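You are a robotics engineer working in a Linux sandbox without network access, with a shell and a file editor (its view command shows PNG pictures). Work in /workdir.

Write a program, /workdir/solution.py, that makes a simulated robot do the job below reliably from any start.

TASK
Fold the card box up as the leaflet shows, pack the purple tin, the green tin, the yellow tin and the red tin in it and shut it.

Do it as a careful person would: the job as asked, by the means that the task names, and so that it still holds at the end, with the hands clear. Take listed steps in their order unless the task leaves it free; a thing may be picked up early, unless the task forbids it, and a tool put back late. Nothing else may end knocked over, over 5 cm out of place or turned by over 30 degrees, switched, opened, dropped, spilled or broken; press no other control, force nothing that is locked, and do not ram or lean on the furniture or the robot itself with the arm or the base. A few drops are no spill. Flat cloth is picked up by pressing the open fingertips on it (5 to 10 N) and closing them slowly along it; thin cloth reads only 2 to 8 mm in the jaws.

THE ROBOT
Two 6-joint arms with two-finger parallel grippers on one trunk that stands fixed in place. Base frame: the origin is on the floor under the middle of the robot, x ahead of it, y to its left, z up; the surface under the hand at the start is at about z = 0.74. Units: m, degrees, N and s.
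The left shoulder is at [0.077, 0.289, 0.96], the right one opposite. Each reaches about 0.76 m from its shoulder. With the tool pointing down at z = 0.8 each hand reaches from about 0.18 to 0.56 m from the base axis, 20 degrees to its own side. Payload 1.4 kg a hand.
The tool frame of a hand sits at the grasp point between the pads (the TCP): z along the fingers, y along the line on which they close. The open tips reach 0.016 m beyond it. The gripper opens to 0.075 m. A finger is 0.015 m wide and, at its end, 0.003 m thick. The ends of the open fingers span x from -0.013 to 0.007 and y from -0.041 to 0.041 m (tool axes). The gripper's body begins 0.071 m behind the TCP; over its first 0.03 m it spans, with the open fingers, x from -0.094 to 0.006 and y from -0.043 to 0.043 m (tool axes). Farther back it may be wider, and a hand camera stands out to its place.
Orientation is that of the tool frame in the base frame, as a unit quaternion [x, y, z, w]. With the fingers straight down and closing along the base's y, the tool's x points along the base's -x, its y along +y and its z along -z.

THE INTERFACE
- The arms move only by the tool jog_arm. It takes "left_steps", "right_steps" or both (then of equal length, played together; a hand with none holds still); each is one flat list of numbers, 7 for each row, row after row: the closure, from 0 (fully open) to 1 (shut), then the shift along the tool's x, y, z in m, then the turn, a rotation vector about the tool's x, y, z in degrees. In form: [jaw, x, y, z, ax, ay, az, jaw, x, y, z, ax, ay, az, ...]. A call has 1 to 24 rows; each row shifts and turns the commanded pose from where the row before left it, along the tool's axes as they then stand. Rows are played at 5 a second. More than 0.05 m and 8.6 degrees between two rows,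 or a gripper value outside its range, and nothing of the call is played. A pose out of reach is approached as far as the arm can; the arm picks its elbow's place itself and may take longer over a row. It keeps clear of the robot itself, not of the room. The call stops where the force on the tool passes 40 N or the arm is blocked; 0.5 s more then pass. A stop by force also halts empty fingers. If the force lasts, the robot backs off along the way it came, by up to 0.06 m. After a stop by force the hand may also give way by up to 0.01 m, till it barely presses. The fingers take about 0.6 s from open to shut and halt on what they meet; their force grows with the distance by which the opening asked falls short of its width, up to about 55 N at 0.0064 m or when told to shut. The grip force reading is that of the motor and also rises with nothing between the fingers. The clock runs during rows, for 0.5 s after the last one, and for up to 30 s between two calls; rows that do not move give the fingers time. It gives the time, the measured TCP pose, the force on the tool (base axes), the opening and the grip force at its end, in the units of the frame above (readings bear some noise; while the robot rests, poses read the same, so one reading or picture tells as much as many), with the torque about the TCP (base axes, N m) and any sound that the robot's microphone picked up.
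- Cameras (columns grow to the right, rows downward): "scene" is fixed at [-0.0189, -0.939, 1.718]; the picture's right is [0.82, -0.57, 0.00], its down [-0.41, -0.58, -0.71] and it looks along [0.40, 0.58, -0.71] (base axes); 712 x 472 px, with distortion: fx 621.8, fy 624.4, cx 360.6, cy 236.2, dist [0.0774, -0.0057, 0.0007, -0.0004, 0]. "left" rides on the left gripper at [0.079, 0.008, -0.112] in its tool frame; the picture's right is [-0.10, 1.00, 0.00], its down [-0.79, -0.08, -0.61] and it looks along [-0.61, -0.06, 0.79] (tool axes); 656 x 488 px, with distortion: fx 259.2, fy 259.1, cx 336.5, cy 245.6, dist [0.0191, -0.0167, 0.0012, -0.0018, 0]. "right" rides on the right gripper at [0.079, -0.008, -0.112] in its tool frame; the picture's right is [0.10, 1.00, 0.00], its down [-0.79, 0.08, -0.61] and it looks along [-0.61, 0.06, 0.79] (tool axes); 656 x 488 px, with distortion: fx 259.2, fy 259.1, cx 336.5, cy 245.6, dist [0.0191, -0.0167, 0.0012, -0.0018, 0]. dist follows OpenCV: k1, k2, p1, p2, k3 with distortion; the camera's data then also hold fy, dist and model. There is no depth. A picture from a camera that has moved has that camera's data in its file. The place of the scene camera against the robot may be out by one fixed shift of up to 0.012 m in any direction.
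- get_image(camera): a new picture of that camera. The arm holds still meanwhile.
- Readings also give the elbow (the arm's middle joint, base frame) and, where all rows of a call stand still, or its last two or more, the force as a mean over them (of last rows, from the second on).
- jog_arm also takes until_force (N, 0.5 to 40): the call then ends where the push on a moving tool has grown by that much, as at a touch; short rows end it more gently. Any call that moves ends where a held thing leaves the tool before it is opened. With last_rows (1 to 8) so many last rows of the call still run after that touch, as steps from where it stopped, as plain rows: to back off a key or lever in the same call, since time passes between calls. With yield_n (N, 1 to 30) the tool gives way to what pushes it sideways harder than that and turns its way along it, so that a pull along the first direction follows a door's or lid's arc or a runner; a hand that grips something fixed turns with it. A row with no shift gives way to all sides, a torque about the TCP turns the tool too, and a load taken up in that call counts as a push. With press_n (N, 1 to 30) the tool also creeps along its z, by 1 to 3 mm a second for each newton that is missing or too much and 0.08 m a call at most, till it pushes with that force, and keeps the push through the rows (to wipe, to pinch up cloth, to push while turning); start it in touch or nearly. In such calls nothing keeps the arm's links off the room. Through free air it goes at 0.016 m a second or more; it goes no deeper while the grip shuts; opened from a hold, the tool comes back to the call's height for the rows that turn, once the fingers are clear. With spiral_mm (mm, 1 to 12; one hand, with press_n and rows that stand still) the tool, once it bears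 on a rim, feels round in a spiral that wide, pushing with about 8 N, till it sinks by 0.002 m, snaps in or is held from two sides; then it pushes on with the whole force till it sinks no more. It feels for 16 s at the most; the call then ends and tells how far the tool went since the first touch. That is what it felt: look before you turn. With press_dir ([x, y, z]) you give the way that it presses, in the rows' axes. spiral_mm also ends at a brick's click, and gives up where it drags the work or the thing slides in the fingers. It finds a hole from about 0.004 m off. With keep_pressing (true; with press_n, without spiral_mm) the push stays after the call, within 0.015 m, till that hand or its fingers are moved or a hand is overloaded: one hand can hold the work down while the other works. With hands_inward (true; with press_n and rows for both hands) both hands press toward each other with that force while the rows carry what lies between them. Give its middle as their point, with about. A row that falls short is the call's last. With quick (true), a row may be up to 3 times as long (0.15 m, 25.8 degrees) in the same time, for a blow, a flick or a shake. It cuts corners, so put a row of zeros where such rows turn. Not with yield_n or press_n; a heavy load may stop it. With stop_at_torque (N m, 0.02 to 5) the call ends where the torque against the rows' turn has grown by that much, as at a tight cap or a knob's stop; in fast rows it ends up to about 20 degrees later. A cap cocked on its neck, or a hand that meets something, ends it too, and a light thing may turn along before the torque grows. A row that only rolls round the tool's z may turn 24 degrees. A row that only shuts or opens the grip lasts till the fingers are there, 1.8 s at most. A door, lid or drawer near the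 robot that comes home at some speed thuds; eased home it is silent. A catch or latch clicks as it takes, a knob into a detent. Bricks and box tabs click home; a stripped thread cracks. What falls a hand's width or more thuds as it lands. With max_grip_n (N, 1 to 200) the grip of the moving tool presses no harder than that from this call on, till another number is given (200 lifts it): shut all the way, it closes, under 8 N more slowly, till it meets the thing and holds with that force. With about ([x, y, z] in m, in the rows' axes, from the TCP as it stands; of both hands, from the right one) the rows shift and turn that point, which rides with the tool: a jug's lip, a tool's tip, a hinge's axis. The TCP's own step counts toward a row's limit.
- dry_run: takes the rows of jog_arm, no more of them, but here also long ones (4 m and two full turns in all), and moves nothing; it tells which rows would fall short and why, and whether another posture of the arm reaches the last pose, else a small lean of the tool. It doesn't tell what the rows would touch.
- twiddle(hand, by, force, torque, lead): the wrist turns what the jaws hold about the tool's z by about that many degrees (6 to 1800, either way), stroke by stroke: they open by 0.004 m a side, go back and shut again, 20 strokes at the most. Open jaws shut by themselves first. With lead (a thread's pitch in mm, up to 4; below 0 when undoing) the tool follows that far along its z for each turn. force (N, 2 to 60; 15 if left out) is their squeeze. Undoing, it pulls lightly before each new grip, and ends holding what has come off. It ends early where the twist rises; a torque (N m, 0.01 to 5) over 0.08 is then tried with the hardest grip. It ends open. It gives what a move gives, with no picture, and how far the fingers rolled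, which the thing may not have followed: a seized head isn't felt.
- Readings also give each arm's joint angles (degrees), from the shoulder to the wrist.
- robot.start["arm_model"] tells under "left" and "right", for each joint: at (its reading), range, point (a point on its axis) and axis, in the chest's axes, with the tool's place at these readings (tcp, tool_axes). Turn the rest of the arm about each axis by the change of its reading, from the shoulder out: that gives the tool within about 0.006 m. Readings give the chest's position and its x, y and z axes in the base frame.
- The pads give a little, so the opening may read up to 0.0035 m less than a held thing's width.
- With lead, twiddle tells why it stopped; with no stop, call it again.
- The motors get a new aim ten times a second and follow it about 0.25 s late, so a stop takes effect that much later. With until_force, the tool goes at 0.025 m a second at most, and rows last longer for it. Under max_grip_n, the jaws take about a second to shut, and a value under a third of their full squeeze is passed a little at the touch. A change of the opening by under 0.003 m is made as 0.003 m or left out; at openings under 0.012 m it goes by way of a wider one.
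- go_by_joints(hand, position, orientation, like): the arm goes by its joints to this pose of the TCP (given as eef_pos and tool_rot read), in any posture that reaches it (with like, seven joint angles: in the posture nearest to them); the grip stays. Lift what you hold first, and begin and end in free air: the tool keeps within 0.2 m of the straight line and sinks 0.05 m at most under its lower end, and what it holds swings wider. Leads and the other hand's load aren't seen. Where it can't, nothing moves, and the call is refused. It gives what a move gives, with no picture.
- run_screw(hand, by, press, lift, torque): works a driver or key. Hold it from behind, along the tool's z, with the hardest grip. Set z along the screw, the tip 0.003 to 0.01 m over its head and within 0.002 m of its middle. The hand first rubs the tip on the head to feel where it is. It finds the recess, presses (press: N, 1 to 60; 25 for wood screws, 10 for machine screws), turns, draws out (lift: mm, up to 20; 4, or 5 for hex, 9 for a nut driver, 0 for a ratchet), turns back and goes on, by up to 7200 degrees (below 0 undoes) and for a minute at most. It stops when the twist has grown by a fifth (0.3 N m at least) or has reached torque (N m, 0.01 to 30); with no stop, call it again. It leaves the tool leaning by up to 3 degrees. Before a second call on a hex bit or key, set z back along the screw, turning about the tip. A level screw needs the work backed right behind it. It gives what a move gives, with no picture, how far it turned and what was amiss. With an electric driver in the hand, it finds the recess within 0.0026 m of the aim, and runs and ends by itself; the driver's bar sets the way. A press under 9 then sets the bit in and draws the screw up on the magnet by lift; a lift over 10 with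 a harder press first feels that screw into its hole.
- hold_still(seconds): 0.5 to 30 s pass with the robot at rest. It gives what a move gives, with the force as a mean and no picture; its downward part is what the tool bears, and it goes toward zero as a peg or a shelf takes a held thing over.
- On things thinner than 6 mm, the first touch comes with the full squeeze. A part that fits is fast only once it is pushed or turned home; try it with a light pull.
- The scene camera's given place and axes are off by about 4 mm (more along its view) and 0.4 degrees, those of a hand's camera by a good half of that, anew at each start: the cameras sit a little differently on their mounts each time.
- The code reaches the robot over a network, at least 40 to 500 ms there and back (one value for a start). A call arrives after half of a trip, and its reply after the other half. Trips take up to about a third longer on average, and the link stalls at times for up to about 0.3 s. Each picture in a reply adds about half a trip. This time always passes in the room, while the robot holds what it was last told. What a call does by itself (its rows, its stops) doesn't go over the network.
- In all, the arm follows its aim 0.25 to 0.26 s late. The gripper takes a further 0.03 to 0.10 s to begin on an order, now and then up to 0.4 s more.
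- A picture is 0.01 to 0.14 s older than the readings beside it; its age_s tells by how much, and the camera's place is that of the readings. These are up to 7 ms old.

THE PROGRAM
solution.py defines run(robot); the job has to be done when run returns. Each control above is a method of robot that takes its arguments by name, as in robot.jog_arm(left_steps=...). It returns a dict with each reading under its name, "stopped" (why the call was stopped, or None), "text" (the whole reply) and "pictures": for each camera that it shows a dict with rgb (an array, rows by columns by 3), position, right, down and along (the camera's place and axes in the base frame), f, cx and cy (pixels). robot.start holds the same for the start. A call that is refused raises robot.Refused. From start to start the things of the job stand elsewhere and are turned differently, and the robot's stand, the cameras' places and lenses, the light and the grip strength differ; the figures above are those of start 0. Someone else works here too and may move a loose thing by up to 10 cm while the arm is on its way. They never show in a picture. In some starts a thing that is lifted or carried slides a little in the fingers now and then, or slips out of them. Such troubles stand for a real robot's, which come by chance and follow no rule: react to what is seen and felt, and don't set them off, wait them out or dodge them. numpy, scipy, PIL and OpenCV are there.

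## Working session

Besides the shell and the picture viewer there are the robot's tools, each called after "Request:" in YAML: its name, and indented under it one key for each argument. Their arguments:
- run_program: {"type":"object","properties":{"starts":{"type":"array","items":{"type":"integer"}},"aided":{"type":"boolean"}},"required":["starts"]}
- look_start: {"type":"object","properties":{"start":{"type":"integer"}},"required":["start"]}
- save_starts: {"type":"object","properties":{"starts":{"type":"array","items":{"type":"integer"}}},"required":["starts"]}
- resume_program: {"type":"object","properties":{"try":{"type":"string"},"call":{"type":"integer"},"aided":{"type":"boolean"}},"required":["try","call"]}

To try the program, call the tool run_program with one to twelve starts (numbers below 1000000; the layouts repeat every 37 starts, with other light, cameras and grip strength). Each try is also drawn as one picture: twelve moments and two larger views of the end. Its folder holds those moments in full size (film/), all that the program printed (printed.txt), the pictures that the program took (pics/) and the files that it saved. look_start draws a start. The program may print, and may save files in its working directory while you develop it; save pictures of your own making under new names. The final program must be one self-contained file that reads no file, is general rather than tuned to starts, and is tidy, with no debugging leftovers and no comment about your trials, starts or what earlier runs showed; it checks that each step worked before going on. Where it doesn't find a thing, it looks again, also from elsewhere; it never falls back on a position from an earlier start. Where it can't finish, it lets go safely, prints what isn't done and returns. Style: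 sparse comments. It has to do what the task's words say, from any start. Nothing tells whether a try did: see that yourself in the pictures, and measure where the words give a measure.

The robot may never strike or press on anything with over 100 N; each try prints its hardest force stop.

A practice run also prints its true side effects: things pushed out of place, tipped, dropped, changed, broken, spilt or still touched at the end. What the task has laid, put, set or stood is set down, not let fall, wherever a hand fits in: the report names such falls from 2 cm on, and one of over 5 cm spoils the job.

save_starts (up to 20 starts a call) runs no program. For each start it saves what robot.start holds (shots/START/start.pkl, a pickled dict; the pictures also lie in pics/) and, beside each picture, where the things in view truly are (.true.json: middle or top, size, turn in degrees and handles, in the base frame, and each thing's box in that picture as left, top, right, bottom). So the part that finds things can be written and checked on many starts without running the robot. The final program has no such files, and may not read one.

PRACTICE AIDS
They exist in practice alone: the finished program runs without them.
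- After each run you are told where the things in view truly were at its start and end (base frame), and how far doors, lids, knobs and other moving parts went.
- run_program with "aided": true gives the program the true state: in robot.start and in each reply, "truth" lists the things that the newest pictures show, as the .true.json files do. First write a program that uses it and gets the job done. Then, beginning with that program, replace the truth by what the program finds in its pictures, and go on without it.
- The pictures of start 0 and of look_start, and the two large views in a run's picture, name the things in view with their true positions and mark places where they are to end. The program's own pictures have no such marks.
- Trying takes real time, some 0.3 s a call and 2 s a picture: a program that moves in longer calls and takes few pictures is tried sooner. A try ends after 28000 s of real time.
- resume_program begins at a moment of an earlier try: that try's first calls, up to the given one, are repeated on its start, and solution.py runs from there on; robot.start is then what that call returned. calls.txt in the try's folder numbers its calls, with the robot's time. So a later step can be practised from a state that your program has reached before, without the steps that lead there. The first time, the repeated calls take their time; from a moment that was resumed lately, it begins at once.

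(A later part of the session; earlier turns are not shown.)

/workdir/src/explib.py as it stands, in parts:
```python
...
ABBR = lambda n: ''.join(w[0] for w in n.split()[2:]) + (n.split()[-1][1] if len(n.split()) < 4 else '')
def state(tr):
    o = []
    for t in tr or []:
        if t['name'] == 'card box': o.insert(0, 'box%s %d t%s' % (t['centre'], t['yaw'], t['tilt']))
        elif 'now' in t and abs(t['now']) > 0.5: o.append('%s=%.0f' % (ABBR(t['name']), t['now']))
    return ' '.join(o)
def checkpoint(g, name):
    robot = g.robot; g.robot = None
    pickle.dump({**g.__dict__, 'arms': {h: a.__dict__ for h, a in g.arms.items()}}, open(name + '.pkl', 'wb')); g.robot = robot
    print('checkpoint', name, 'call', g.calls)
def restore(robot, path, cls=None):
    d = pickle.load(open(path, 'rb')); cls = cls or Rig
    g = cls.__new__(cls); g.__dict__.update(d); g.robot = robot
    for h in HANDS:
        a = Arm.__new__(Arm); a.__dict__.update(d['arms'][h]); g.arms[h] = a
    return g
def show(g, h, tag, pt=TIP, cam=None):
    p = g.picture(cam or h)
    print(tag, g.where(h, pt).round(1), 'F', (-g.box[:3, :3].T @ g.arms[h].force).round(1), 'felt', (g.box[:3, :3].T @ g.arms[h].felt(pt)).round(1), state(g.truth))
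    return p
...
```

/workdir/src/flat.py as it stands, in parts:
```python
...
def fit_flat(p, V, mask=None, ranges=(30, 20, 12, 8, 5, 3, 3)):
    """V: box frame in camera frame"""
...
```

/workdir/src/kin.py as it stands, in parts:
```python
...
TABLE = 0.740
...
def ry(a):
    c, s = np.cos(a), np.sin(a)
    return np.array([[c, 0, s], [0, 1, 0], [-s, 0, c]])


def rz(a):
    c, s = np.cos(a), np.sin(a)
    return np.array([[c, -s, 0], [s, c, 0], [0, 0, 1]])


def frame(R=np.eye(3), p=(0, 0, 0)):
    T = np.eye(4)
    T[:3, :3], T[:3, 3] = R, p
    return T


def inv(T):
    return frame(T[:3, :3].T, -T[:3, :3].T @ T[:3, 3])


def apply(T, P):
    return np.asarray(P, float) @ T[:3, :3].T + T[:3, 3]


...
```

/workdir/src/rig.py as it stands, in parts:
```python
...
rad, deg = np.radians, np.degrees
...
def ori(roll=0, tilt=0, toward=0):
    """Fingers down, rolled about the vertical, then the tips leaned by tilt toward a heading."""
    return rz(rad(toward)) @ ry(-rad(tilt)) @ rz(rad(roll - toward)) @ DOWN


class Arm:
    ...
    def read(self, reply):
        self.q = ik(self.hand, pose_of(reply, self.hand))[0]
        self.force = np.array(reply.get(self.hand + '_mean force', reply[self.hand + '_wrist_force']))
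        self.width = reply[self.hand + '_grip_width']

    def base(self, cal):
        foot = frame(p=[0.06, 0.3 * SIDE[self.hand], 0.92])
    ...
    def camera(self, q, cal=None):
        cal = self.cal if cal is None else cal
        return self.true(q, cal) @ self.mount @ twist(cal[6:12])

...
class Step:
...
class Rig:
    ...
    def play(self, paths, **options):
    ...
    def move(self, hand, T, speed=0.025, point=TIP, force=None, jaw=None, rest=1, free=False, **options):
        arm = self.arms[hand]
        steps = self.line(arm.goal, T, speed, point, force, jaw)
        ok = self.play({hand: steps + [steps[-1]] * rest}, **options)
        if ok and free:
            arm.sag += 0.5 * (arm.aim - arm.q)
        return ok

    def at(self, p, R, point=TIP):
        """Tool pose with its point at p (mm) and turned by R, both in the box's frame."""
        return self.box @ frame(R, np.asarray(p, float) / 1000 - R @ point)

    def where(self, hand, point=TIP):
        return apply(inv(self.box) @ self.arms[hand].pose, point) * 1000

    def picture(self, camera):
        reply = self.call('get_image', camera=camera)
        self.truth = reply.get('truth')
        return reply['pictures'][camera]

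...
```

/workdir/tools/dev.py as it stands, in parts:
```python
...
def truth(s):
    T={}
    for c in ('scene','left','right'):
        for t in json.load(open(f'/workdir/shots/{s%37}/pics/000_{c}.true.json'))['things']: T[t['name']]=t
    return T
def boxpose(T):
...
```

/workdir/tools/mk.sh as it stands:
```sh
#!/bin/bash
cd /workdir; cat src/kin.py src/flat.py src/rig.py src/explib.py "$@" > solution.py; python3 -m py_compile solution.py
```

View /workdir/tmp/m.png

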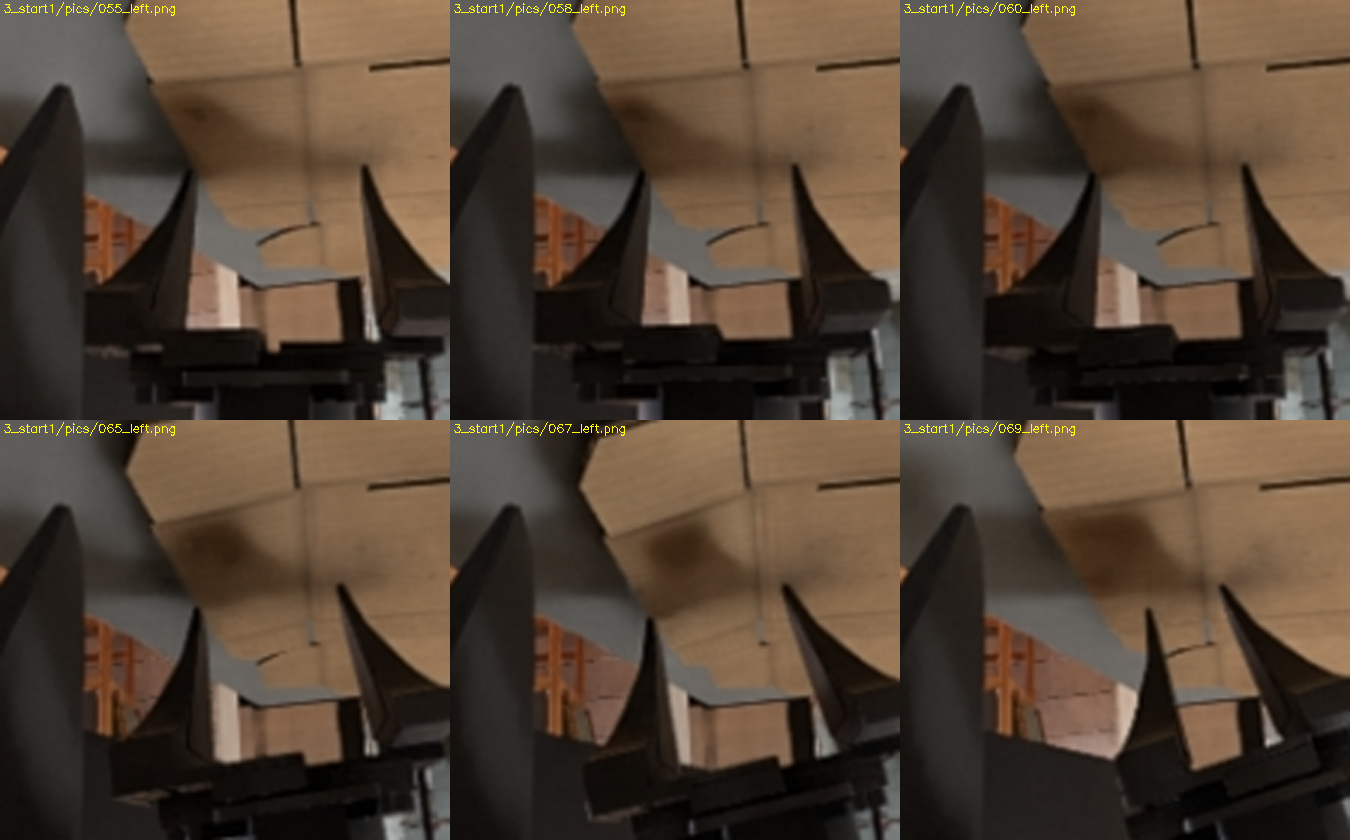

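```bash
cd /workdir
cat > tmp/e5.py <<'EOF'
def run(robot):
    g=restore(robot,'/workdir/runs/013_start1/free.pkl')
    X=g.box[:3,:3]; r=g.arms['right']
    Y=-20
    def pin(): return np.array([-0.003,-r.width/2-0.003,0.016])
    def pout(): return np.array([-0.003,r.width/2,0.016])
    def grip(): return '   w %.4f' % r.width, g.where('right',pin()).round(1)
    for top,z0 in ((16,0),(30,0),(45,0)):
        R=ry(-rad(3))@ori(90)
        g.move('right',g.at([-140,Y,14],R,pout()),free=True,point=pout())
        g.move('right',g.at([-140,Y,2],R,pout()),point=pout(),force=X@[0,0,-8],speed=0.004); show(g,'right','down',pout(),'left')
        g.move('right',r.goal,force=X@[0,0,-25],point=pin())
        g.move('right',r.goal,force=X@[0,0,-25],point=pin(),jaw=1,rest=5,max_grip_n=10); show(g,'right','squeeze',pout(),'left'); print(*grip())
        P=g.where('right',pin()); P[2]=4
        g.play({'right':[Step(g.at(P,ry(rad(b))@ori(90),pin()),X@[0,0,-27],pin()) for b in np.arange(0,top+.1,2)]}); show(g,'right',top,pout(),'left'); print(*grip())
        g.move('right',r.goal,jaw=0,rest=4,point=pin(),force=X@[0,0,-5]); show(g,'right','open',pout(),'left')
        g.move('right',g.at([-66,Y,25],ori(90),pin()),point=pin()); show(g,'right','off',pout(),'left')
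EOF
tools/mk.sh tmp/e5.py
```

```text
(no output)
```

Request:
resume_program:
  try: "013_start1"
  call: 39
  aided: true

```text
start 1: the program ran to its end; ended at 132 s after 36 calls; force stops 0; side effects: none; picture: runs/014_start1/film.png
truly, at the start (base frame, m): card box middle [0.372, -0.068, 0.741], turned 170.0 degrees; purple tin middle [0.247, 0.244, 0.75], turned 68.0 degrees; card box inside top [0.372, -0.07, 0.743], turned 170.0 degrees; green tin middle [0.344, 0.269, 0.75], turned -8.0 degrees; yellow tin middle [0.422, 0.243, 0.75], turned -84.0 degrees; red tin middle [0.509, 0.229, 0.75], turned -97.0 degrees; card box right side middle [0.262, -0.049, 0.741], turned to 0.0 degrees (shut 90.0, open 0.0); card box right front ear middle [0.281, 0.061, 0.741], turned to -0.0 degrees (shut 90.0, open 0.0); card box front wall middle [0.392, 0.042, 0.741], turned to -0.0 degrees (shut 90.0, open 0.0); card box wall top middle [0.396, 0.071, 0.741], turned to -0.0 degrees (shut 90.0, open 0.0); card box right back ear middle [0.243, -0.16, 0.741], turned to 0.0 degrees (shut 90.0, open 0.0); card box inner wall middle [0.401, 0.099, 0.741], turned to -0.0 degrees (shut 90.0, open 0.0); card box back wall middle [0.353, -0.179, 0.741], turned to -0.0 degrees (shut 90.0, open 0.0); card box left side middle [0.483, -0.087, 0.741], turned to 0.0 degrees (shut 90.0, open 0.0); card box left front ear middle [0.502, 0.023, 0.741], turned to -0.0 degrees (shut 90.0, open 0.0); card box right lid wing middle [0.234, -0.27, 0.741], turned to 0.0 degrees (shut 90.0, open 0.0)
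truly, at the end (base frame, m): card box middle [0.358, -0.068, 0.742], turned 172.0 degrees; purple tin middle [0.247, 0.244, 0.75], turned 68.0 degrees; card box inside top [0.358, -0.069, 0.743], turned 172.0 degrees; red tin middle [0.509, 0.229, 0.75], turned -97.0 degrees; card box right side middle [0.247, -0.052, 0.742], turned to 0.6 degrees (shut 90.0, open 0.0); card box inner wall middle [0.383, 0.1, 0.742], turned to -0.0 degrees (shut 90.0, open 0.0); card box right back ear middle [0.231, -0.162, 0.742], turned to 0.7 degrees (shut 90.0, open 0.0); card box right front ear middle [0.263, 0.06, 0.742], turned to 0.1 degrees (shut 90.0, open 0.0); card box wall top middle [0.378, 0.072, 0.742], turned to -0.0 degrees (shut 90.0, open 0.0); card box front wall middle [0.374, 0.044, 0.742], turned to 0.0 degrees (shut 90.0, open 0.0); card box back wall middle [0.342, -0.179, 0.741], turned to -0.0 degrees (shut 90.0, open 0.0); card box right lid wing middle [0.225, -0.273, 0.742], turned to 0.0 degrees (shut 90.0, open 0.0); card box left side middle [0.469, -0.084, 0.742], turned to 0.0 degrees (shut 90.0, open 0.0); card box left front ear middle [0.485, 0.028, 0.742], turned to 0.0 degrees (shut 90.0, open 0.0); card box lid middle [0.327, -0.285, 0.741], turned to 0.0 degrees (shut 90.0, open 0.0); card box left back ear middle [0.453, -0.194, 0.742], turned to 0.0 degrees (shut 90.0, open 0.0)
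truly, parts that move: card box right side turns from 90 (shut) to 0 (open) degrees: 0 at the start, -0.1 to 0.8 on the way, 0.6 at the end; card box right front ear turns from 90 (shut) to 0 (open) degrees: -0 at the start, -0 to 0.1 on the way, 0.1 at the end; card box front wall turns from 90 (shut) to 0 (open) degrees: -0 at the start, -0 to -0 on the way, 0 at the end; card box wall top turns from 90 (shut) to 0 (open) degrees: -0 at the start, -0 to -0 on the way, -0 at the end; card box right back ear turns from 90 (shut) to 0 (open) degrees: 0 at the start, 0 to 0.7 on the way, 0.7 at the end; card box inner wall turns from 90 (shut) to 0 (open) degrees: -0 at the start, -0 to -0 on the way, -0 at the end; card box back wall turns from 90 (shut) to 0 (open) degrees: -0 at the start, -0 to -0 on the way, -0 at the end; card box left side turns from 90 (shut) to 0 (open) degrees: 0 at the start, 0 to 0 on the way, 0 at the end
down [-139.4  -18.6    2.4] F [ -0.2  -1.  -11.7] felt [  0.2  -0.4 -10.4] box[0.372, -0.068, 0.742] 170 t0
squeeze [-142.5  -20.2    0.4] F [ -0.9  -0.6 -26.6] felt [ -7.1   0.3 -24.8] box[0.372, -0.068, 0.741] 170 t0
   w 0.0670 [-72.5 -20.5   2.1]
16 [-119.1  -20.2   13.6] F [ -3.8  -1.4 -23.3] felt [ -6.2   2.  -14.8] box[0.37, -0.067, 0.741] 170 t0 rs=1
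   w 0.0422 [-75.2 -19.7   2.8]
open [-147.6  -19.2   27.4] F [  1.3  -0.7 -13.7] felt [-0.7 -0.5 -6.3] box[0.368, -0.067, 0.741] 171 t0 rs=1
off [-144.5  -20.    25.4] F [-1.7 -2.3  1.5] felt [ 0.5  0.  -0.8] box[0.368, -0.067, 0.742] 171 t0 rs=1
down [-140.2  -19.7    4.5] F [ -0.5  -0.3 -20.4] felt [ -0.1  -0.6 -20. ] box[0.368, -0.067, 0.742] 171 t0
squeeze [-143.6  -22.     2.5] F [ -2.6  -0.8 -29.2] felt [ -4.9   0.1 -25.1] box[0.368, -0.067, 0.741] 171 t0 rbe=1
   w 0.0544 [-86.2 -22.3   1.7]
30 [-93.5 -18.1   4.8] F [ -3.7   0.8 -17.4] felt [ -3.4   2.2 -14.5] box[0.363, -0.065, 0.741] 171 t0 rs=1 rbe=1
   w 0.0000 [-90.8 -18.    3.5]
open [-153.2  -19.4   47.3] F [  1.   -2.6 -12.7] felt [ -2.2  -1.8 -12. ] box[0.363, -0.065, 0.741] 171 t0 rs=1 rbe=1
off [-144.9  -19.4   24.9] F [-0.8 -1.5  1.3] felt [ 0.3 -0.2 -2.8] box[0.364, -0.066, 0.742] 171 t0 rs=1 rbe=1
down [-140.2  -20.6    4.7] F [ -2.   -0.9 -21.7] felt [ -0.1  -0.4 -18.9] box[0.364, -0.066, 0.742] 171 t0 rbe=1
squeeze [-142.1  -23.3    2.3] F [ -1.4  -2.2 -28.9] felt [ -4.8   0.4 -23.4] box[0.364, -0.066, 0.741] 171 t0 rbe=1
   w 0.0529 [-86.2 -23.7   1.4]
45 [-91.2 -19.7   5. ] F [ -3.1  -0.8 -21.8] felt [  1.5   2.6 -11.9] box[0.36, -0.064, 0.741] 171 t0 rs=1 rbe=1
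   w 0.0000 [-88.9 -19.6   3.1]
open [-141.2  -20.6   61. ] F [ -2.4  -3.6 -14.3] felt [ 0.9 -1.4 -7. ] box[0.36, -0.064, 0.741] 171 t0 rs=1 rbe=1
off [-145.2  -21.1   23.9] F [-1.2 -2.5  1.8] felt [1.  0.4 4.2] box[0.358, -0.068, 0.742] 172 t0 rs=1 rbe=1
```

```bash
cd /workdir; cat >> src/explib.py <<'EOF'
def angle(g, key):
    return {ABBR(t['name']): t['now'] for t in g.truth if 'now' in t}.get(key)
def relocate(g, h):
    a = g.arms[h]; f = fit_flat(g.picture(h), inv(a.camera(a.q)) @ g.box)
    B = a.camera(a.q) @ f[0]; D = inv(g.box) @ B
    g.box = frame(rz(np.arctan2(B[1, 0], B[0, 0])), [B[0, 3], B[1, 3], TABLE])
    return D, f[1]
def seen(g, h, pt):
    a = g.arms[h]; f = fit_flat(g.picture(h), inv(a.camera(a.q)) @ g.box)
    if not f: return None
    T = inv(f[0]) @ inv(a.camera(a.q)) @ a.pose; M = inv(g.box) @ a.pose
    return (apply(T, pt) * 1000).round(1), 'lean', deg(np.arcsin([T[2, 1], M[2, 1]])).round(1), f[1]
EOF
cat > tmp/e5.py <<'EOF'
def run(robot):
    g=restore(robot,'/workdir/runs/013_start1/free.pkl')
    r=g.arms['right']
    Y=-20
    def pin(): return np.array([-0.003,-r.width/2-0.003,0.016])
    def pout(): return np.array([-0.003,r.width/2,0.016])
    def grip(): return '   w %.4f' % r.width, g.where('right',pin()).round(1), seen(g,'right',pout())
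    for top,sq in ((16,10),(24,10),(40,10)):
        R=ry(-rad(4))@ori(90)
        g.move('right',g.at([-142,Y,14],R,pout()),free=True,point=pout()); relocate(g,'right'); X=g.box[:3,:3]
        g.move('right',g.at([-142,Y,2.5],R,pout()),point=pout(),force=X@[0,0,-2],speed=0.004); show(g,'right','down',pout(),'left'); print(*grip())
        g.move('right',g.at([-135,Y,2.5],R,pout()),point=pout(),force=X@[2,0,-2],speed=0.002); relocate(g,'right'); show(g,'right','slid',pout(),'left'); print(*grip())
        P=g.where('right',pin()); P[2]=5
        g.move('right',g.at(P,ry(-rad(2.5))@ori(90),pin()),force=X@[0,0,-25],point=pin()); print(*grip())
        g.move('right',r.goal,force=X@[0,0,-25],point=pin(),jaw=1,rest=5,max_grip_n=sq); show(g,'right','squeeze',pout(),'left'); print(*grip())
        P=g.where('right',pin()); P[2]=4.5
        g.play({'right':[Step(g.at(P,ry(rad(b))@ori(90),pin()),X@[0,0,-27],pin()) for b in np.r_[np.arange(-2,2,.5),np.arange(2,top+.1,2)]]}); show(g,'right',top,pout(),'left'); print(*grip())
        g.move('right',r.goal,jaw=0,rest=4,point=pin(),force=X@[0,0,-5]); show(g,'right','open',pout(),'left')
        g.move('right',g.at([-66,Y,25],ori(90),pin()),point=pin()); show(g,'right','off',pout(),'left')
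EOF
tools/mk.sh tmp/e5.py
```

```text
(no output)
```

Request:
resume_program:
  try: "013_start1"
  call: 39
  aided: true

```text
start 1: the program ran to its end; ended at 151 s after 64 calls; force stops 0; side effects: none; picture: runs/015_start1/film.png
truly, at the start (base frame, m): card box middle [0.372, -0.068, 0.741], turned 170.0 degrees; purple tin middle [0.247, 0.244, 0.75], turned 68.0 degrees; card box inside top [0.372, -0.07, 0.743], turned 170.0 degrees; green tin middle [0.344, 0.269, 0.75], turned -8.0 degrees; yellow tin middle [0.422, 0.243, 0.75], turned -84.0 degrees; red tin middle [0.509, 0.229, 0.75], turned -97.0 degrees; card box right side middle [0.262, -0.049, 0.741], turned to 0.0 degrees (shut 90.0, open 0.0); card box right front ear middle [0.281, 0.061, 0.741], turned to -0.0 degrees (shut 90.0, open 0.0); card box front wall middle [0.392, 0.042, 0.741], turned to -0.0 degrees (shut 90.0, open 0.0); card box wall top middle [0.396, 0.071, 0.741], turned to -0.0 degrees (shut 90.0, open 0.0); card box right back ear middle [0.243, -0.16, 0.741], turned to 0.0 degrees (shut 90.0, open 0.0); card box inner wall middle [0.401, 0.099, 0.741], turned to -0.0 degrees (shut 90.0, open 0.0); card box back wall middle [0.353, -0.179, 0.741], turned to -0.0 degrees (shut 90.0, open 0.0); card box left side middle [0.483, -0.087, 0.741], turned to 0.0 degrees (shut 90.0, open 0.0); card box left front ear middle [0.502, 0.023, 0.741], turned to -0.0 degrees (shut 90.0, open 0.0); card box right lid wing middle [0.234, -0.27, 0.741], turned to 0.0 degrees (shut 90.0, open 0.0)
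truly, at the end (base frame, m): card box middle [0.363, -0.065, 0.742], turned 171.0 degrees; purple tin middle [0.247, 0.244, 0.75], turned 68.0 degrees; card box inside top [0.363, -0.067, 0.743], turned 171.0 degrees; red tin middle [0.509, 0.229, 0.75], turned -97.0 degrees; card box right side middle [0.252, -0.047, 0.744], turned to 6.5 degrees (shut 90.0, open 0.0); card box right back ear middle [0.235, -0.158, 0.744], turned to 0.0 degrees (shut 90.0, open 0.0); card box right front ear middle [0.27, 0.064, 0.744], turned to 0.0 degrees (shut 90.0, open 0.0); card box inner wall middle [0.39, 0.102, 0.742], turned to -0.0 degrees (shut 90.0, open 0.0); card box wall top middle [0.385, 0.074, 0.742], turned to -0.0 degrees (shut 90.0, open 0.0); card box front wall middle [0.381, 0.046, 0.742], turned to 0.0 degrees (shut 90.0, open 0.0); card box back wall middle [0.345, -0.176, 0.742], turned to 0.0 degrees (shut 90.0, open 0.0); card box right lid wing middle [0.227, -0.269, 0.742], turned to 0.0 degrees (shut 90.0, open 0.0); card box left front ear middle [0.491, 0.028, 0.742], turned to 0.2 degrees (shut 90.0, open 0.0); card box left side middle [0.474, -0.083, 0.742], turned to 0.1 degrees (shut 90.0, open 0.0); card box lid middle [0.328, -0.282, 0.742], turned to -0.0 degrees (shut 90.0, open 0.0); card box left back ear middle [0.456, -0.193, 0.742], turned to 0.0 degrees (shut 90.0, open 0.0)
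truly, parts that move: card box right side turns from 90 (shut) to 0 (open) degrees: 0 at the start, 0 to 6.5 on the way, 6.5 at the end; card box right front ear turns from 90 (shut) to 0 (open) degrees: -0 at the start, -0 to -0 on the way, 0 at the end; card box front wall turns from 90 (shut) to 0 (open) degrees: -0 at the start, -0 to -0 on the way, 0 at the end; card box wall top turns from 90 (shut) to 0 (open) degrees: -0 at the start, -0 to -0 on the way, -0 at the end; card box right back ear turns from 90 (shut) to 0 (open) degrees: 0 at the start, 0 to 0 on the way, 0 at the end; card box inner wall turns from 90 (shut) to 0 (open) degrees: -0 at the start, -0 to -0 on the way, -0 at the end; card box back wall turns from 90 (shut) to 0 (open) degrees: -0 at the start, -0 to -0 on the way, 0 at the end; card box left side turns from 90 (shut) to 0 (open) degrees: 0 at the start, 0 to 0.1 on the way, 0.1 at the end
x[0.368, -0.067, 0.741] 171 t0
off [-143.2  -20.6   24.8] F [-1.  -1.9  0.5] felt [ 0.2  0.1 -1.4] box[0.368, -0.067, 0.742] 171 t0
down [-141.7  -20.     3.2] F [-0.7 -0.8 -5. ] felt [ 0.  -0.2 -7.1] box[0.368, -0.067, 0.742] 171 t0
   w 0.0747 [-64.2 -20.    8.8] (array([-142. ,  -20.7,    2.4]), 'lean', array([-4.4, -4.1]), np.int64(64))
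slid [-140.8  -20.6    3.1] F [ 4.1 -1.  -5.2] felt [3.2 0.1 1. ] box[0.368, -0.067, 0.742] 171 t0
   w 0.0747 [-63.3 -20.9   8.1] (array([-141. ,  -20.2,    2.2]), 'lean', array([-4. , -3.7]), np.int64(63))
   w 0.0747 [-69.  -21.6   2.1] (array([-141.6,  -20.5,    2.2]), 'lean', array([-2.4, -1.1]), np.int64(75))
squeeze [-144.2  -21.7    0.6] F [ -0.3  -0.8 -24.6] felt [ -7.7   0.8 -16.7] box[0.367, -0.067, 0.741] 171 t0
   w 0.0707 [-70.5 -21.6   2.2] (array([-137.7,  -20.3,    2.4]), 'lean', array([-2.5, -1.3]), np.int64(79))
24 [-119.1  -19.9   23. ] F [ -1.9  -0.6 -23.1] felt [ -5.7   1.7 -17.5] box[0.365, -0.066, 0.741] 171 t0 rs=4
   w 0.0492 [-70.6 -19.    3.7] (array([-112.2,  -19.5,   18. ]), 'lean', array([20.2, 21.8]), np.int64(65))
open [-142.1  -20.6   38.5] F [ 1.5  0.6 -8.3] felt [-2.5 -0.7 -8.8] box[0.364, -0.065, 0.741] 171 t0 rs=4
off [-144.1  -20.    25.4] F [-0.8 -2.4  0.5] felt [ 0.5 -0.1 -1.4] box[0.364, -0.066, 0.742] 171 t0 rs=4
down [-140.5  -20.5    3.1] F [-1.8  0.3 -7.6] felt [-0.3  0.1 -3.5] box[0.364, -0.066, 0.742] 171 t0 rs=4
   w 0.0747 [-63.  -20.7   9.2] (array([-139.8,  -21.2,    2.8]), 'lean', array([-4.7, -4.5]), np.int64(45))
slid [-137.3  -21.2    3.1] F [ 2.7  2.5 -2.2] felt [ 2.1 -0.  -3.6] box[0.365, -0.066, 0.742] 171 t0 rs=4
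   w 0.0751 [-59.4 -20.5   8.8] (array([-136.9,  -21. ,    3.3]), 'lean', array([-4.1, -4.2]), np.int64(50))
   w 0.0747 [-64.3 -22.6   2.5] (array([-138.3,  -21.4,   -1.1]), 'lean', array([-3. , -1.1]), np.int64(62))
squeeze [-141.7  -23.3    0.8] F [  0.   -0.6 -26.4] felt [ -7.8   1.2 -16.5] box[0.365, -0.066, 0.741] 171 t0 rs=4
   w 0.0736 [-65.1 -22.9   2.2] (array([-137.2,  -21.1,   -0.4]), 'lean', array([-2.8, -1.1]), np.int64(55))
40 [-76.3 -17.1   6.1] F [  1.9   2.6 -11.3] felt [ 1.5  3.1 -5.8] box[0.362, -0.063, 0.741] 171 t0 rs=6
   w 0.0000 [-73.8 -16.9   4.4] (array([-73.3, -10.7,   0.9]), 'lean', array([33.4, 34.2]), np.int64(64))
open [-130.3  -19.9   58.8] F [-0.3 -3.9 -6.2] felt [ 3.8 -1.1 -2.9] box[0.363, -0.064, 0.741] 171 t0 rs=6
off [-144.2  -20.7   24.3] F [-1.  -2.1  0.5] felt [0.8 0.3 3.8] box[0.363, -0.065, 0.742] 171 t0 rs=6
```

```bash
cd /workdir
python3 - <<'EOF'
import sys; sys.path.insert(0,'tools')
from dev import *
for s in range(37):
    T=truth(s); c,a=boxpose(T); R=np.array([[np.cos(a),-np.sin(a)],[np.sin(a),np.cos(a)]])
    loc=lambda n:(R.T@(np.array(T[n]['centre'][:2])-c[:2])*1000).round().astype(int)
    tins=[loc(n).tolist() for n in T if n.endswith(' tin')]
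    lf=[(loc(n).tolist(),int(T[n]['yaw']-np.degrees(a))) for n in T if 'leaf' in n]
    print(s,c[:2],int(np.degrees(a)),'dL %.2f dR %.2f'%(np.hypot(c[0]-.06,c[1]-.3),np.hypot(c[0]-.06,c[1]+.3)),lf,sorted(tins))
EOF
```

```text
0 [ 0.478 -0.191] -8 dL 0.64 dR 0.43 [] [[-123, 244], [-24, 243], [63, 271], [162, 239]]
1 [ 0.372 -0.068] -9 dL 0.48 dR 0.39 [] [[-176, 286], [-85, 327], [-4, 315], [85, 316]]
2 [ 0.325 -0.047] 10 dL 0.44 dR 0.37 [] [[-54, 272], [44, 287], [138, 278], [219, 272]]
3 [ 0.369 -0.141] 4 dL 0.54 dR 0.35 [] [[-110, 329], [-14, 269], [71, 263], [156, 283]]
4 [0.363 0.025] -3 dL 0.41 dR 0.44 [] [[-95, 246], [-5, 234], [107, 257], [193, 269]]
5 [ 0.301 -0.16 ] -5 dL 0.52 dR 0.28 [] [[-110, 311], [-2, 317], [94, 325], [200, 252]]
6 [ 0.404 -0.185] -18 dL 0.59 dR 0.36 [] [[-185, 139], [-87, 229], [5, 225], [98, 218]]
7 [0.437 0.001] -1 dL 0.48 dR 0.48 [] [[-113, 218], [-13, 240], [80, 249], [172, 264]]
8 [ 0.342 -0.068] -23 dL 0.46 dR 0.37 [] [[-222, 191], [-138, 232], [-33, 287], [34, 317]]
9 [ 0.436 -0.162] 0 dL 0.60 dR 0.40 [] [[-153, 273], [-56, 320], [26, 282], [119, 324]]
10 [ 0.465 -0.159] 18 dL 0.61 dR 0.43 [] [[33, 330], [102, 280], [201, 260], [291, 214]]
11 [ 0.396 -0.121] 11 dL 0.54 dR 0.38 [] [[-52, 315], [30, 321], [129, 314], [224, 267]]
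12 [ 0.255 -0.097] -8 dL 0.44 dR 0.28 [([318, 70], -84)] [[-82, 253], [-5, 289], [80, 316], [167, 328]]
13 [ 0.387 -0.195] -7 dL 0.59 dR 0.34 [] [[-109, 253], [14, 295], [130, 243], [138, 344]]
14 [ 0.42  -0.063] -3 dL 0.51 dR 0.43 [] [[-103, 279], [6, 240], [90, 253], [174, 289]]
15 [ 0.5   -0.054] -1 dL 0.56 dR 0.50 [] [[-192, 261], [-158, 167], [-34, 263], [96, 260]]
16 [ 0.389 -0.022] -12 dL 0.46 dR 0.43 [] [[-169, 248], [-59, 249], [27, 260], [116, 320]]
17 [ 0.355 -0.048] -20 dL 0.46 dR 0.39 [] [[-210, 274], [-157, 179], [-105, 291], [56, 335]]
18 [ 0.31  -0.141] -29 dL 0.51 dR 0.30 [] [[-167, 244], [-62, 275], [25, 372], [55, 261]]
19 [ 0.428 -0.162] -10 dL 0.59 dR 0.39 [] [[-135, 288], [-52, 316], [38, 319], [133, 336]]
20 [ 0.366 -0.117] 4 dL 0.52 dR 0.36 [] [[-103, 210], [-8, 254], [84, 286], [162, 239]]
21 [ 0.358 -0.096] -21 dL 0.50 dR 0.36 [] [[-157, 190], [-70, 298], [28, 287], [118, 290]]
22 [ 0.45  -0.247] -9 dL 0.67 dR 0.39 [] [[-171, 193], [-166, 283], [19, 294], [125, 279]]
23 [ 0.419 -0.16 ] 1 dL 0.58 dR 0.39 [] [[-74, 270], [96, 316], [98, 229], [203, 260]]
24 [ 0.415 -0.23 ] -24 dL 0.64 dR 0.36 [] [[-188, 156], [-100, 238], [-8, 293], [81, 321]]
25 [ 0.421 -0.101] -2 dL 0.54 dR 0.41 [] [[-176, 242], [-60, 232], [50, 243], [138, 285]]
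26 [ 0.433 -0.105] -9 dL 0.55 dR 0.42 [] [[-168, 261], [-42, 300], [54, 293], [129, 313]]
27 [ 0.42 -0.23] -9 dL 0.64 dR 0.37 [] [[-179, 271], [-88, 252], [11, 263], [102, 334]]
28 [ 0.336 -0.103] -2 dL 0.49 dR 0.34 [] [[-76, 235], [35, 315], [128, 284], [222, 318]]
29 [ 0.426 -0.138] -1 dL 0.57 dR 0.40 [] [[-183, 183], [-98, 244], [8, 232], [103, 271]]
30 [ 0.422 -0.243] 11 dL 0.65 dR 0.37 [] [[-85, 276], [16, 294], [86, 252], [204, 277]]
31 [ 0.394 -0.138] -12 dL 0.55 dR 0.37 [] [[-179, 288], [-150, 173], [-82, 280], [46, 317]]
32 [ 0.412 -0.102] 0 dL 0.53 dR 0.40 [] [[-143, 183], [-116, 282], [-8, 237], [86, 248]]
33 [ 0.469 -0.107] 10 dL 0.58 dR 0.45 [] [[-26, 286], [66, 293], [160, 263], [251, 268]]
34 [ 0.316 -0.121] 4 dL 0.49 dR 0.31 [] [[-63, 253], [41, 286], [128, 273], [219, 215]]
35 [ 0.425 -0.126] 0 dL 0.56 dR 0.40 [] [[-102, 215], [-13, 248], [89, 268], [200, 199]]
36 [ 0.275 -0.042] -1 dL 0.40 dR 0.34 [] [[-50, 275], [50, 276], [147, 269], [243, 350]]
```

```bash
cd /workdir; python3 - <<'EOF'
import re
s=open('src/rig.py').read()
s=s.replace("        self.width = reply[self.hand + '_grip_width']\n","        self.width = reply[self.hand + '_grip_width']\n        self.squeeze = reply[self.hand + '_gripper_force']\n")
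open('src/rig.py','w').write(s)
EOF
cat > tmp/e5.py <<'EOF'
def run(robot):
    g=restore(robot,'/workdir/runs/013_start1/free.pkl')
    r=g.arms['right']
    Y=-20
    def pin(): return np.array([-0.003,-r.width/2-0.003,0.016])
    def pout(): return np.array([-0.003,r.width/2,0.016])
    def log(tag):
        s=seen(g,'right',pout()); print(tag,'w %.1f f %.1f' % (r.width*1000,r.squeeze), 'Fz',r.force[2], s and (s[0],s[2]), angle(g,'rsi'), angle(g,'rs'))
    R=ry(-rad(3))@ori(90)
    g.move('right',g.at([-140,Y,14],R,pout()),free=True,point=pout()); relocate(g,'right'); X=g.box[:3,:3]
    g.move('right',g.at([-139.5,Y,2.5],R,pout()),point=pout(),force=X@[0,0,-2],speed=0.004); log('down')
    P=g.where('right',pin()); P[2]=5; F=X@[0,0,-30]
    g.move('right',g.at(P,ry(-rad(1))@ori(90),pin()),force=F,point=pin()); log('press')
    g.move('right',r.goal,force=F,point=pin(),jaw=1,rest=4,max_grip_n=12); log('squeeze')
    for b in (0,1,2,4,6,8,10,12,14,16,18,20,23,26,29,32,36,40):
        P=g.where('right',pin()); P[2]=4.5; P[1]=Y
        g.move('right',g.at(P,ry(rad(b))@ori(90),pin()),force=F,point=pin(),rest=0); log(b)
        if r.width<0.045: break
    g.move('right',r.goal,jaw=0,rest=4,point=pin(),force=X@[0,0,-5]); log('open')
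    g.move('right',g.at([-66,Y,25],ori(90),pin()),point=pin()); show(g,'right','off',pout(),'left')
EOF
tools/mk.sh tmp/e5.py
```

```text
(no output)
```

Request:
resume_program:
  try: "013_start1"
  call: 39
  aided: true

```text
start 1: the program ran to its end; ended at 100 s after 30 calls; force stops 0; side effects: none; picture: runs/016_start1/film.png
truly, at the start (base frame, m): card box middle [0.372, -0.068, 0.741], turned 170.0 degrees; purple tin middle [0.247, 0.244, 0.75], turned 68.0 degrees; card box inside top [0.372, -0.07, 0.743], turned 170.0 degrees; green tin middle [0.344, 0.269, 0.75], turned -8.0 degrees; yellow tin middle [0.422, 0.243, 0.75], turned -84.0 degrees; red tin middle [0.509, 0.229, 0.75], turned -97.0 degrees; card box right side middle [0.262, -0.049, 0.741], turned to 0.0 degrees (shut 90.0, open 0.0); card box right front ear middle [0.281, 0.061, 0.741], turned to -0.0 degrees (shut 90.0, open 0.0); card box front wall middle [0.392, 0.042, 0.741], turned to -0.0 degrees (shut 90.0, open 0.0); card box wall top middle [0.396, 0.071, 0.741], turned to -0.0 degrees (shut 90.0, open 0.0); card box right back ear middle [0.243, -0.16, 0.741], turned to 0.0 degrees (shut 90.0, open 0.0); card box inner wall middle [0.401, 0.099, 0.741], turned to -0.0 degrees (shut 90.0, open 0.0); card box back wall middle [0.353, -0.179, 0.741], turned to -0.0 degrees (shut 90.0, open 0.0); card box left side middle [0.483, -0.087, 0.741], turned to 0.0 degrees (shut 90.0, open 0.0); card box left front ear middle [0.502, 0.023, 0.741], turned to -0.0 degrees (shut 90.0, open 0.0); card box right lid wing middle [0.234, -0.27, 0.741], turned to 0.0 degrees (shut 90.0, open 0.0)
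truly, at the end (base frame, m): card box middle [0.369, -0.067, 0.741], turned 170.0 degrees; purple tin middle [0.247, 0.244, 0.75], turned 68.0 degrees; card box inside top [0.369, -0.069, 0.743], turned 170.0 degrees; red tin middle [0.509, 0.229, 0.75], turned -97.0 degrees; card box right side middle [0.258, -0.048, 0.743], turned to 4.2 degrees (shut 90.0, open 0.0); card box right front ear middle [0.277, 0.063, 0.743], turned to 0.0 degrees (shut 90.0, open 0.0); card box right back ear middle [0.24, -0.159, 0.743], turned to 0.0 degrees (shut 90.0, open 0.0); card box inner wall middle [0.397, 0.1, 0.742], turned to -0.0 degrees (shut 90.0, open 0.0); card box wall top middle [0.392, 0.072, 0.742], turned to -0.0 degrees (shut 90.0, open 0.0); card box front wall middle [0.388, 0.044, 0.742], turned to 0.0 degrees (shut 90.0, open 0.0); card box back wall middle [0.35, -0.178, 0.742], turned to 0.0 degrees (shut 90.0, open 0.0); card box right lid wing middle [0.232, -0.269, 0.742], turned to 0.0 degrees (shut 90.0, open 0.0); card box left side middle [0.48, -0.085, 0.742], turned to 0.0 degrees (shut 90.0, open 0.0); card box left front ear middle [0.498, 0.026, 0.742], turned to 0.1 degrees (shut 90.0, open 0.0); card box lid middle [0.333, -0.283, 0.742], turned to -0.0 degrees (shut 90.0, open 0.0); card box left back ear middle [0.461, -0.196, 0.742], turned to 0.0 degrees (shut 90.0, open 0.0)
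truly, parts that move: card box right side turns from 90 (shut) to 0 (open) degrees: 0 at the start, 0 to 18.1 on the way, 4.2 at the end; card box right front ear turns from 90 (shut) to 0 (open) degrees: -0 at the start, -0 to -0 on the way, 0 at the end; card box front wall turns from 90 (shut) to 0 (open) degrees: -0 at the start, -0 to -0 on the way, 0 at the end; card box wall top turns from 90 (shut) to 0 (open) degrees: -0 at the start, -0 to -0 on the way, -0 at the end; card box right back ear turns from 90 (shut) to 0 (open) degrees: 0 at the start, 0 to 0 on the way, 0 at the end; card box inner wall turns from 90 (shut) to 0 (open) degrees: -0 at the start, -0 to -0 on the way, -0 at the end; card box back wall turns from 90 (shut) to 0 (open) degrees: -0 at the start, -0 to -0 on the way, 0 at the end; card box left side turns from 90 (shut) to 0 (open) degrees: 0 at the start, 0 to 0 on the way, 0 at the end
down w 74.7 f 0.1 Fz 6.3 (array([-139.6,  -19.6,    2.4]), array([-3. , -2.8])) None 0.0
press w 75.1 f 0.0 Fz 27.3 (array([-141. ,  -19.6,    0.4]), array([-2.5, -0.8])) None 0.0
squeeze w 72.2 f 15.1 Fz 26.41 (array([-138.2,  -19.7,    0.5]), array([-2.4, -0.6])) None 0.4
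0 w 72.2 f 15.7 Fz 26.6 (array([-138.2,  -19.6,    0.6]), array([-2.3, -0.7])) None 0.4
1 w 72.2 f 15.2 Fz 26.6 (array([-137.8,  -18.9,    1.7]), array([-1.5,  0.2])) None 1.6
2 w 71.8 f 14.8 Fz 28.0 (array([-137.3,  -18.7,    3.1]), array([-0.5,  1.2])) None 3.1
4 w 71.8 f 13.2 Fz 28.8 (array([-136.2,  -18.6,    4.6]), array([1.8, 3.4])) None 6.6
6 w 71.8 f 13.4 Fz 26.8 (array([-135.6,  -19.5,    5.7]), array([3.5, 5.4])) None 9.3
8 w 71.4 f 10.6 Fz 29.3 (array([-134.7,  -18.4,    7.1]), array([5.6, 7.5])) None 12.5
10 w 71.0 f 10.0 Fz 27.6 (array([-133.5,  -19. ,    7.9]), array([7.3, 9.2])) None 15.1
12 w 70.7 f 7.9 Fz 26.7 (array([-131.4,  -18.7,   10.1]), array([ 9.7, 11.3])) None 18.1
14 w 43.3 f 0.0 Fz 22.1 (array([-111.2,  -19.1,   10. ]), array([10.9, 12.7])) None 4.2
open w 74.7 f 0.0 Fz 8.99 (array([-143. ,  -17. ,   20.3]), array([14.9, 16. ])) None 4.2
off [-144.6  -19.5   24.6] F [-1.2 -1.8  1.5] felt [ 0.6 -0.1  0.7] box[0.369, -0.067, 0.741] 170 t0 rs=4
```

```bash
cd /workdir
cat > tmp/e5.py <<'EOF'
def run(robot):
    g=restore(robot,'/workdir/runs/013_start1/free.pkl')
    r=g.arms['right']
    Y=-20
    def pin(w=None): return np.array([-0.003,-(r.width if w is None else w)/2-0.003,0.016])
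    def pout(): return np.array([-0.003,r.width/2,0.016])
    def log(tag):
        g.picture('left'); print(tag,'w %.1f f %.1f' % (r.width*1000,r.squeeze), 'F',r.force, g.where('right',pin()).round(1), state(g.truth))
    R=ry(-rad(3))@ori(90)
    g.move('right',g.at([-140,Y,14],R,pout()),free=True,point=pout()); relocate(g,'right'); X=g.box[:3,:3]
    g.move('right',g.at([-139.5,Y,2.5],R,pout()),point=pout(),force=X@[0,0,-2],speed=0.004); log('down')
    P=g.where('right',pin()); P[2]=5; F=X@[0,0,-30]
    g.move('right',g.at(P,ry(-rad(1))@ori(90),pin()),force=F,point=pin()); log('press')
    g.move('right',r.goal,force=F,point=pin(),jaw=1,rest=4,max_grip_n=12); log('squeeze')
    def stroke(bs,ws,off=0.0):
        P=g.where('right',pin()); P[2]=4.5; P[1]=Y
        g.play({'right':[Step(g.at(P,ry(rad(b))@ori(90),pin(w+off)),F,pin(w+off),jaw=1-w/0.075) for b,w in zip(bs,ws)]},max_grip_n=200)
    w=r.width-0.0018
    bs=np.r_[0,1,np.arange(2,24.1,2)]
    stroke(bs,w-0.003*np.searchsorted([7,15,21],bs),0.0015); log('stroke1')
    w=r.width
    stroke([20,15,10,5,0,0],[w]*6); log('back')
    bs=np.arange(0,20.1,2)
    stroke(bs,w-0.003-0.003*np.floor(bs/4),0.001); log('stroke2')
    w=r.width
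    stroke([15,10,5,0,0],[w]*5); log('back')
    stroke(np.linspace(0,8,8),np.linspace(w,0.03,8)); log('stroke3')
    stroke(np.linspace(8,16,6),np.linspace(0.03,0.012,6)); log('stroke4')
    g.move('right',r.goal,jaw=0.5,rest=4,point=pin(),force=X@[0,0,-5]); log('open')
    g.move('right',g.at([-66,Y,70],ori(90),pin()),point=pin()); log('off')
    checkpoint(g,'side')
EOF
tools/mk.sh tmp/e5.py
```

```text
(no output)
```

Request:
resume_program:
  try: "013_start1"
  call: 39
  aided: true

```text
start 1: the program ran to its end; ended at 104 s after 24 calls; force stops 0; side effects: none; picture: runs/017_start1/film.png
truly, at the start (base frame, m): card box middle [0.372, -0.068, 0.741], turned 170.0 degrees; purple tin middle [0.247, 0.244, 0.75], turned 68.0 degrees; card box inside top [0.372, -0.07, 0.743], turned 170.0 degrees; green tin middle [0.344, 0.269, 0.75], turned -8.0 degrees; yellow tin middle [0.422, 0.243, 0.75], turned -84.0 degrees; red tin middle [0.509, 0.229, 0.75], turned -97.0 degrees; card box right side middle [0.262, -0.049, 0.741], turned to 0.0 degrees (shut 90.0, open 0.0); card box right front ear middle [0.281, 0.061, 0.741], turned to -0.0 degrees (shut 90.0, open 0.0); card box front wall middle [0.392, 0.042, 0.741], turned to -0.0 degrees (shut 90.0, open 0.0); card box wall top middle [0.396, 0.071, 0.741], turned to -0.0 degrees (shut 90.0, open 0.0); card box right back ear middle [0.243, -0.16, 0.741], turned to 0.0 degrees (shut 90.0, open 0.0); card box inner wall middle [0.401, 0.099, 0.741], turned to -0.0 degrees (shut 90.0, open 0.0); card box back wall middle [0.353, -0.179, 0.741], turned to -0.0 degrees (shut 90.0, open 0.0); card box left side middle [0.483, -0.087, 0.741], turned to 0.0 degrees (shut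 90.0, open 0.0); card box left front ear middle [0.502, 0.023, 0.741], turned to -0.0 degrees (shut 90.0, open 0.0); card box right lid wing middle [0.234, -0.27, 0.741], turned to 0.0 degrees (shut 90.0, open 0.0)
truly, at the end (base frame, m): card box middle [0.372, -0.068, 0.742], turned 170.0 degrees; purple tin middle [0.247, 0.244, 0.75], turned 68.0 degrees; card box inside top [0.372, -0.07, 0.743], turned 170.0 degrees; red tin middle [0.509, 0.229, 0.75], turned -97.0 degrees; card box right side middle [0.262, -0.049, 0.744], turned to 5.3 degrees (shut 90.0, open 0.0); card box right front ear middle [0.281, 0.062, 0.744], turned to 0.1 degrees (shut 90.0, open 0.0); card box inner wall middle [0.401, 0.099, 0.742], turned to 0.0 degrees (shut 90.0, open 0.0); card box wall top middle [0.396, 0.071, 0.742], turned to 0.0 degrees (shut 90.0, open 0.0); card box right back ear middle [0.243, -0.159, 0.744], turned to 0.1 degrees (shut 90.0, open 0.0); card box front wall middle [0.391, 0.043, 0.742], turned to 0.1 degrees (shut 90.0, open 0.0); card box back wall middle [0.353, -0.179, 0.742], turned to 0.0 degrees (shut 90.0, open 0.0); card box right lid wing middle [0.234, -0.27, 0.742], turned to 0.0 degrees (shut 90.0, open 0.0); card box left side middle [0.483, -0.087, 0.742], turned to 0.0 degrees (shut 90.0, open 0.0); card box left front ear middle [0.502, 0.024, 0.742], turned to 0.1 degrees (shut 90.0, open 0.0); card box lid middle [0.335, -0.284, 0.742], turned to -0.0 degrees (shut 90.0, open 0.0); card box left back ear middle [0.464, -0.197, 0.742], turned to 0.0 degrees (shut 90.0, open 0.0)
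truly, parts that move: card box right side turns from 90 (shut) to 0 (open) degrees: 0 at the start, 0 to 6.8 on the way, 5.3 at the end; card box right front ear turns from 90 (shut) to 0 (open) degrees: -0 at the start, -0 to 0.1 on the way, 0.1 at the end; card box front wall turns from 90 (shut) to 0 (open) degrees: -0 at the start, -0 to 0.1 on the way, 0.1 at the end; card box wall top turns from 90 (shut) to 0 (open) degrees: -0 at the start, -0 to -0 on the way, 0 at the end; card box right back ear turns from 90 (shut) to 0 (open) degrees: 0 at the start, 0 to 0.1 on the way, 0.1 at the end; card box inner wall turns from 90 (shut) to 0 (open) degrees: -0 at the start, -0 to -0 on the way, 0 at the end; card box back wall turns from 90 (shut) to 0 (open) degrees: -0 at the start, -0 to -0 on the way, 0 at the end; card box left side turns from 90 (shut) to 0 (open) degrees: 0 at the start, 0 to 0 on the way, 0 at the end
down w 75.1 f 0.1 F [-0.3 -0.6  4.8] [-61.8 -20.4   6.8] box[0.372, -0.068, 0.742] 170 t0
press w 75.1 f 0.0 F [-2.   2.4 27.9] [-64.2 -23.4   1.8] box[0.372, -0.068, 0.741] 170 t0
squeeze w 72.2 f 15.6 F [-0.16  1.23 26.07] [-65.2 -23.3   1.8] box[0.372, -0.068, 0.741] 170 t0
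stroke1 w 60.7 f 0.0 F [ 0.8  0.2 28.8] [-67.6 -22.1   2.9] box[0.374, -0.069, 0.741] 170 t0 rs=7
back w 61.8 f 1.3 F [ 1.2  1.2 30.4] [-72.8 -23.2   1.4] box[0.374, -0.069, 0.741] 170 t0 rs=1
stroke2 w 41.1 f 0.1 F [ 0.9 -0.6 30.1] [-72.  -22.8   2.3] box[0.373, -0.068, 0.741] 170 t0 rs=5
back w 42.2 f 2.5 F [ 1.7  1.3 29.9] [-75.2 -22.6   2.2] box[0.373, -0.068, 0.741] 170 t0
stroke3 w 29.6 f 0.0 F [-0.3  0.9 28.5] [-75.7 -23.8   1.8] box[0.373, -0.068, 0.741] 170 t0 rs=5
stroke4 w 10.7 f 0.1 F [ 0.5  0.5 31.8] [-75.7 -24.    1.5] box[0.372, -0.068, 0.741] 170 t0 rs=5
open w 37.4 f 0.1 F [-1.43  2.56 14.55] [-72.9 -22.4   4.6] box[0.372, -0.068, 0.741] 170 t0 rs=5
off w 37.7 f 0.0 F [ 0.5  0.1 -0.4] [-66.6 -19.4  68.8] box[0.372, -0.068, 0.742] 170 t0 rs=5
checkpoint side call 63
```

```bash
cd /workdir; cat > tmp/e5.py <<'EOF'
def run(robot):
    g=restore(robot,'/workdir/runs/017_start1/side.pkl')
    r=g.arms['right']
    Y=-20
    def pin(w=None): return np.array([-0.003,-(r.width if w is None else w)/2-0.003,0.016])
    def pout(): return np.array([-0.003,r.width/2,0.016])
    def log(tag):
        g.picture('left'); print(tag,'w %.1f f %.1f' % (r.width*1000,r.squeeze), 'F',r.force.round(1), g.where('right',pin()).round(1), state(g.truth))
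    R=ry(-rad(3))@ori(90)
    g.move('right',r.goal,jaw=0,rest=3)
    g.move('right',g.at([-141,Y,18],R,pout()),free=True,point=pout()); relocate(g,'right'); X=g.box[:3,:3]
    g.move('right',g.at([-140.5,Y,2.5],R,pout()),point=pout(),force=X@[0,0,-2],speed=0.004); log('down')
    P=g.where('right',pin()); P[2]=5; F=X@[0,0,-30]
    g.move('right',g.at(P,ry(-rad(0))@ori(90),pin()),force=F,point=pin()); log('press')
    g.move('right',r.goal,force=F,point=pin(),jaw=1,rest=4,max_grip_n=12); log('squeeze')
    def stroke(bs,ws,off=0.0):
        P=g.where('right',pin()); P[2]=4.5; P[1]=Y
        g.play({'right':[Step(g.at(P,ry(rad(b))@ori(90),pin(w+off)),F,pin(w+off),jaw=1-w/0.075) for b,w in zip(bs,ws)]},max_grip_n=200)
    w=r.width-0.0018
    for b in np.arange(2,31,2):
        if r.squeeze<10: w-=0.003
        stroke([b],[w],0.0015); log(b)
        if r.squeeze<1 and b>4: break
    g.move('right',r.goal,jaw=0,rest=4,point=pin(),force=X@[0,0,-5]); log('open')
    g.move('right',g.at([-66,Y,70],ori(90),pin()),point=pin()); log('off')
    checkpoint(g,'side')
EOF
tools/mk.sh tmp/e5.py
```

```text
(no output)
```

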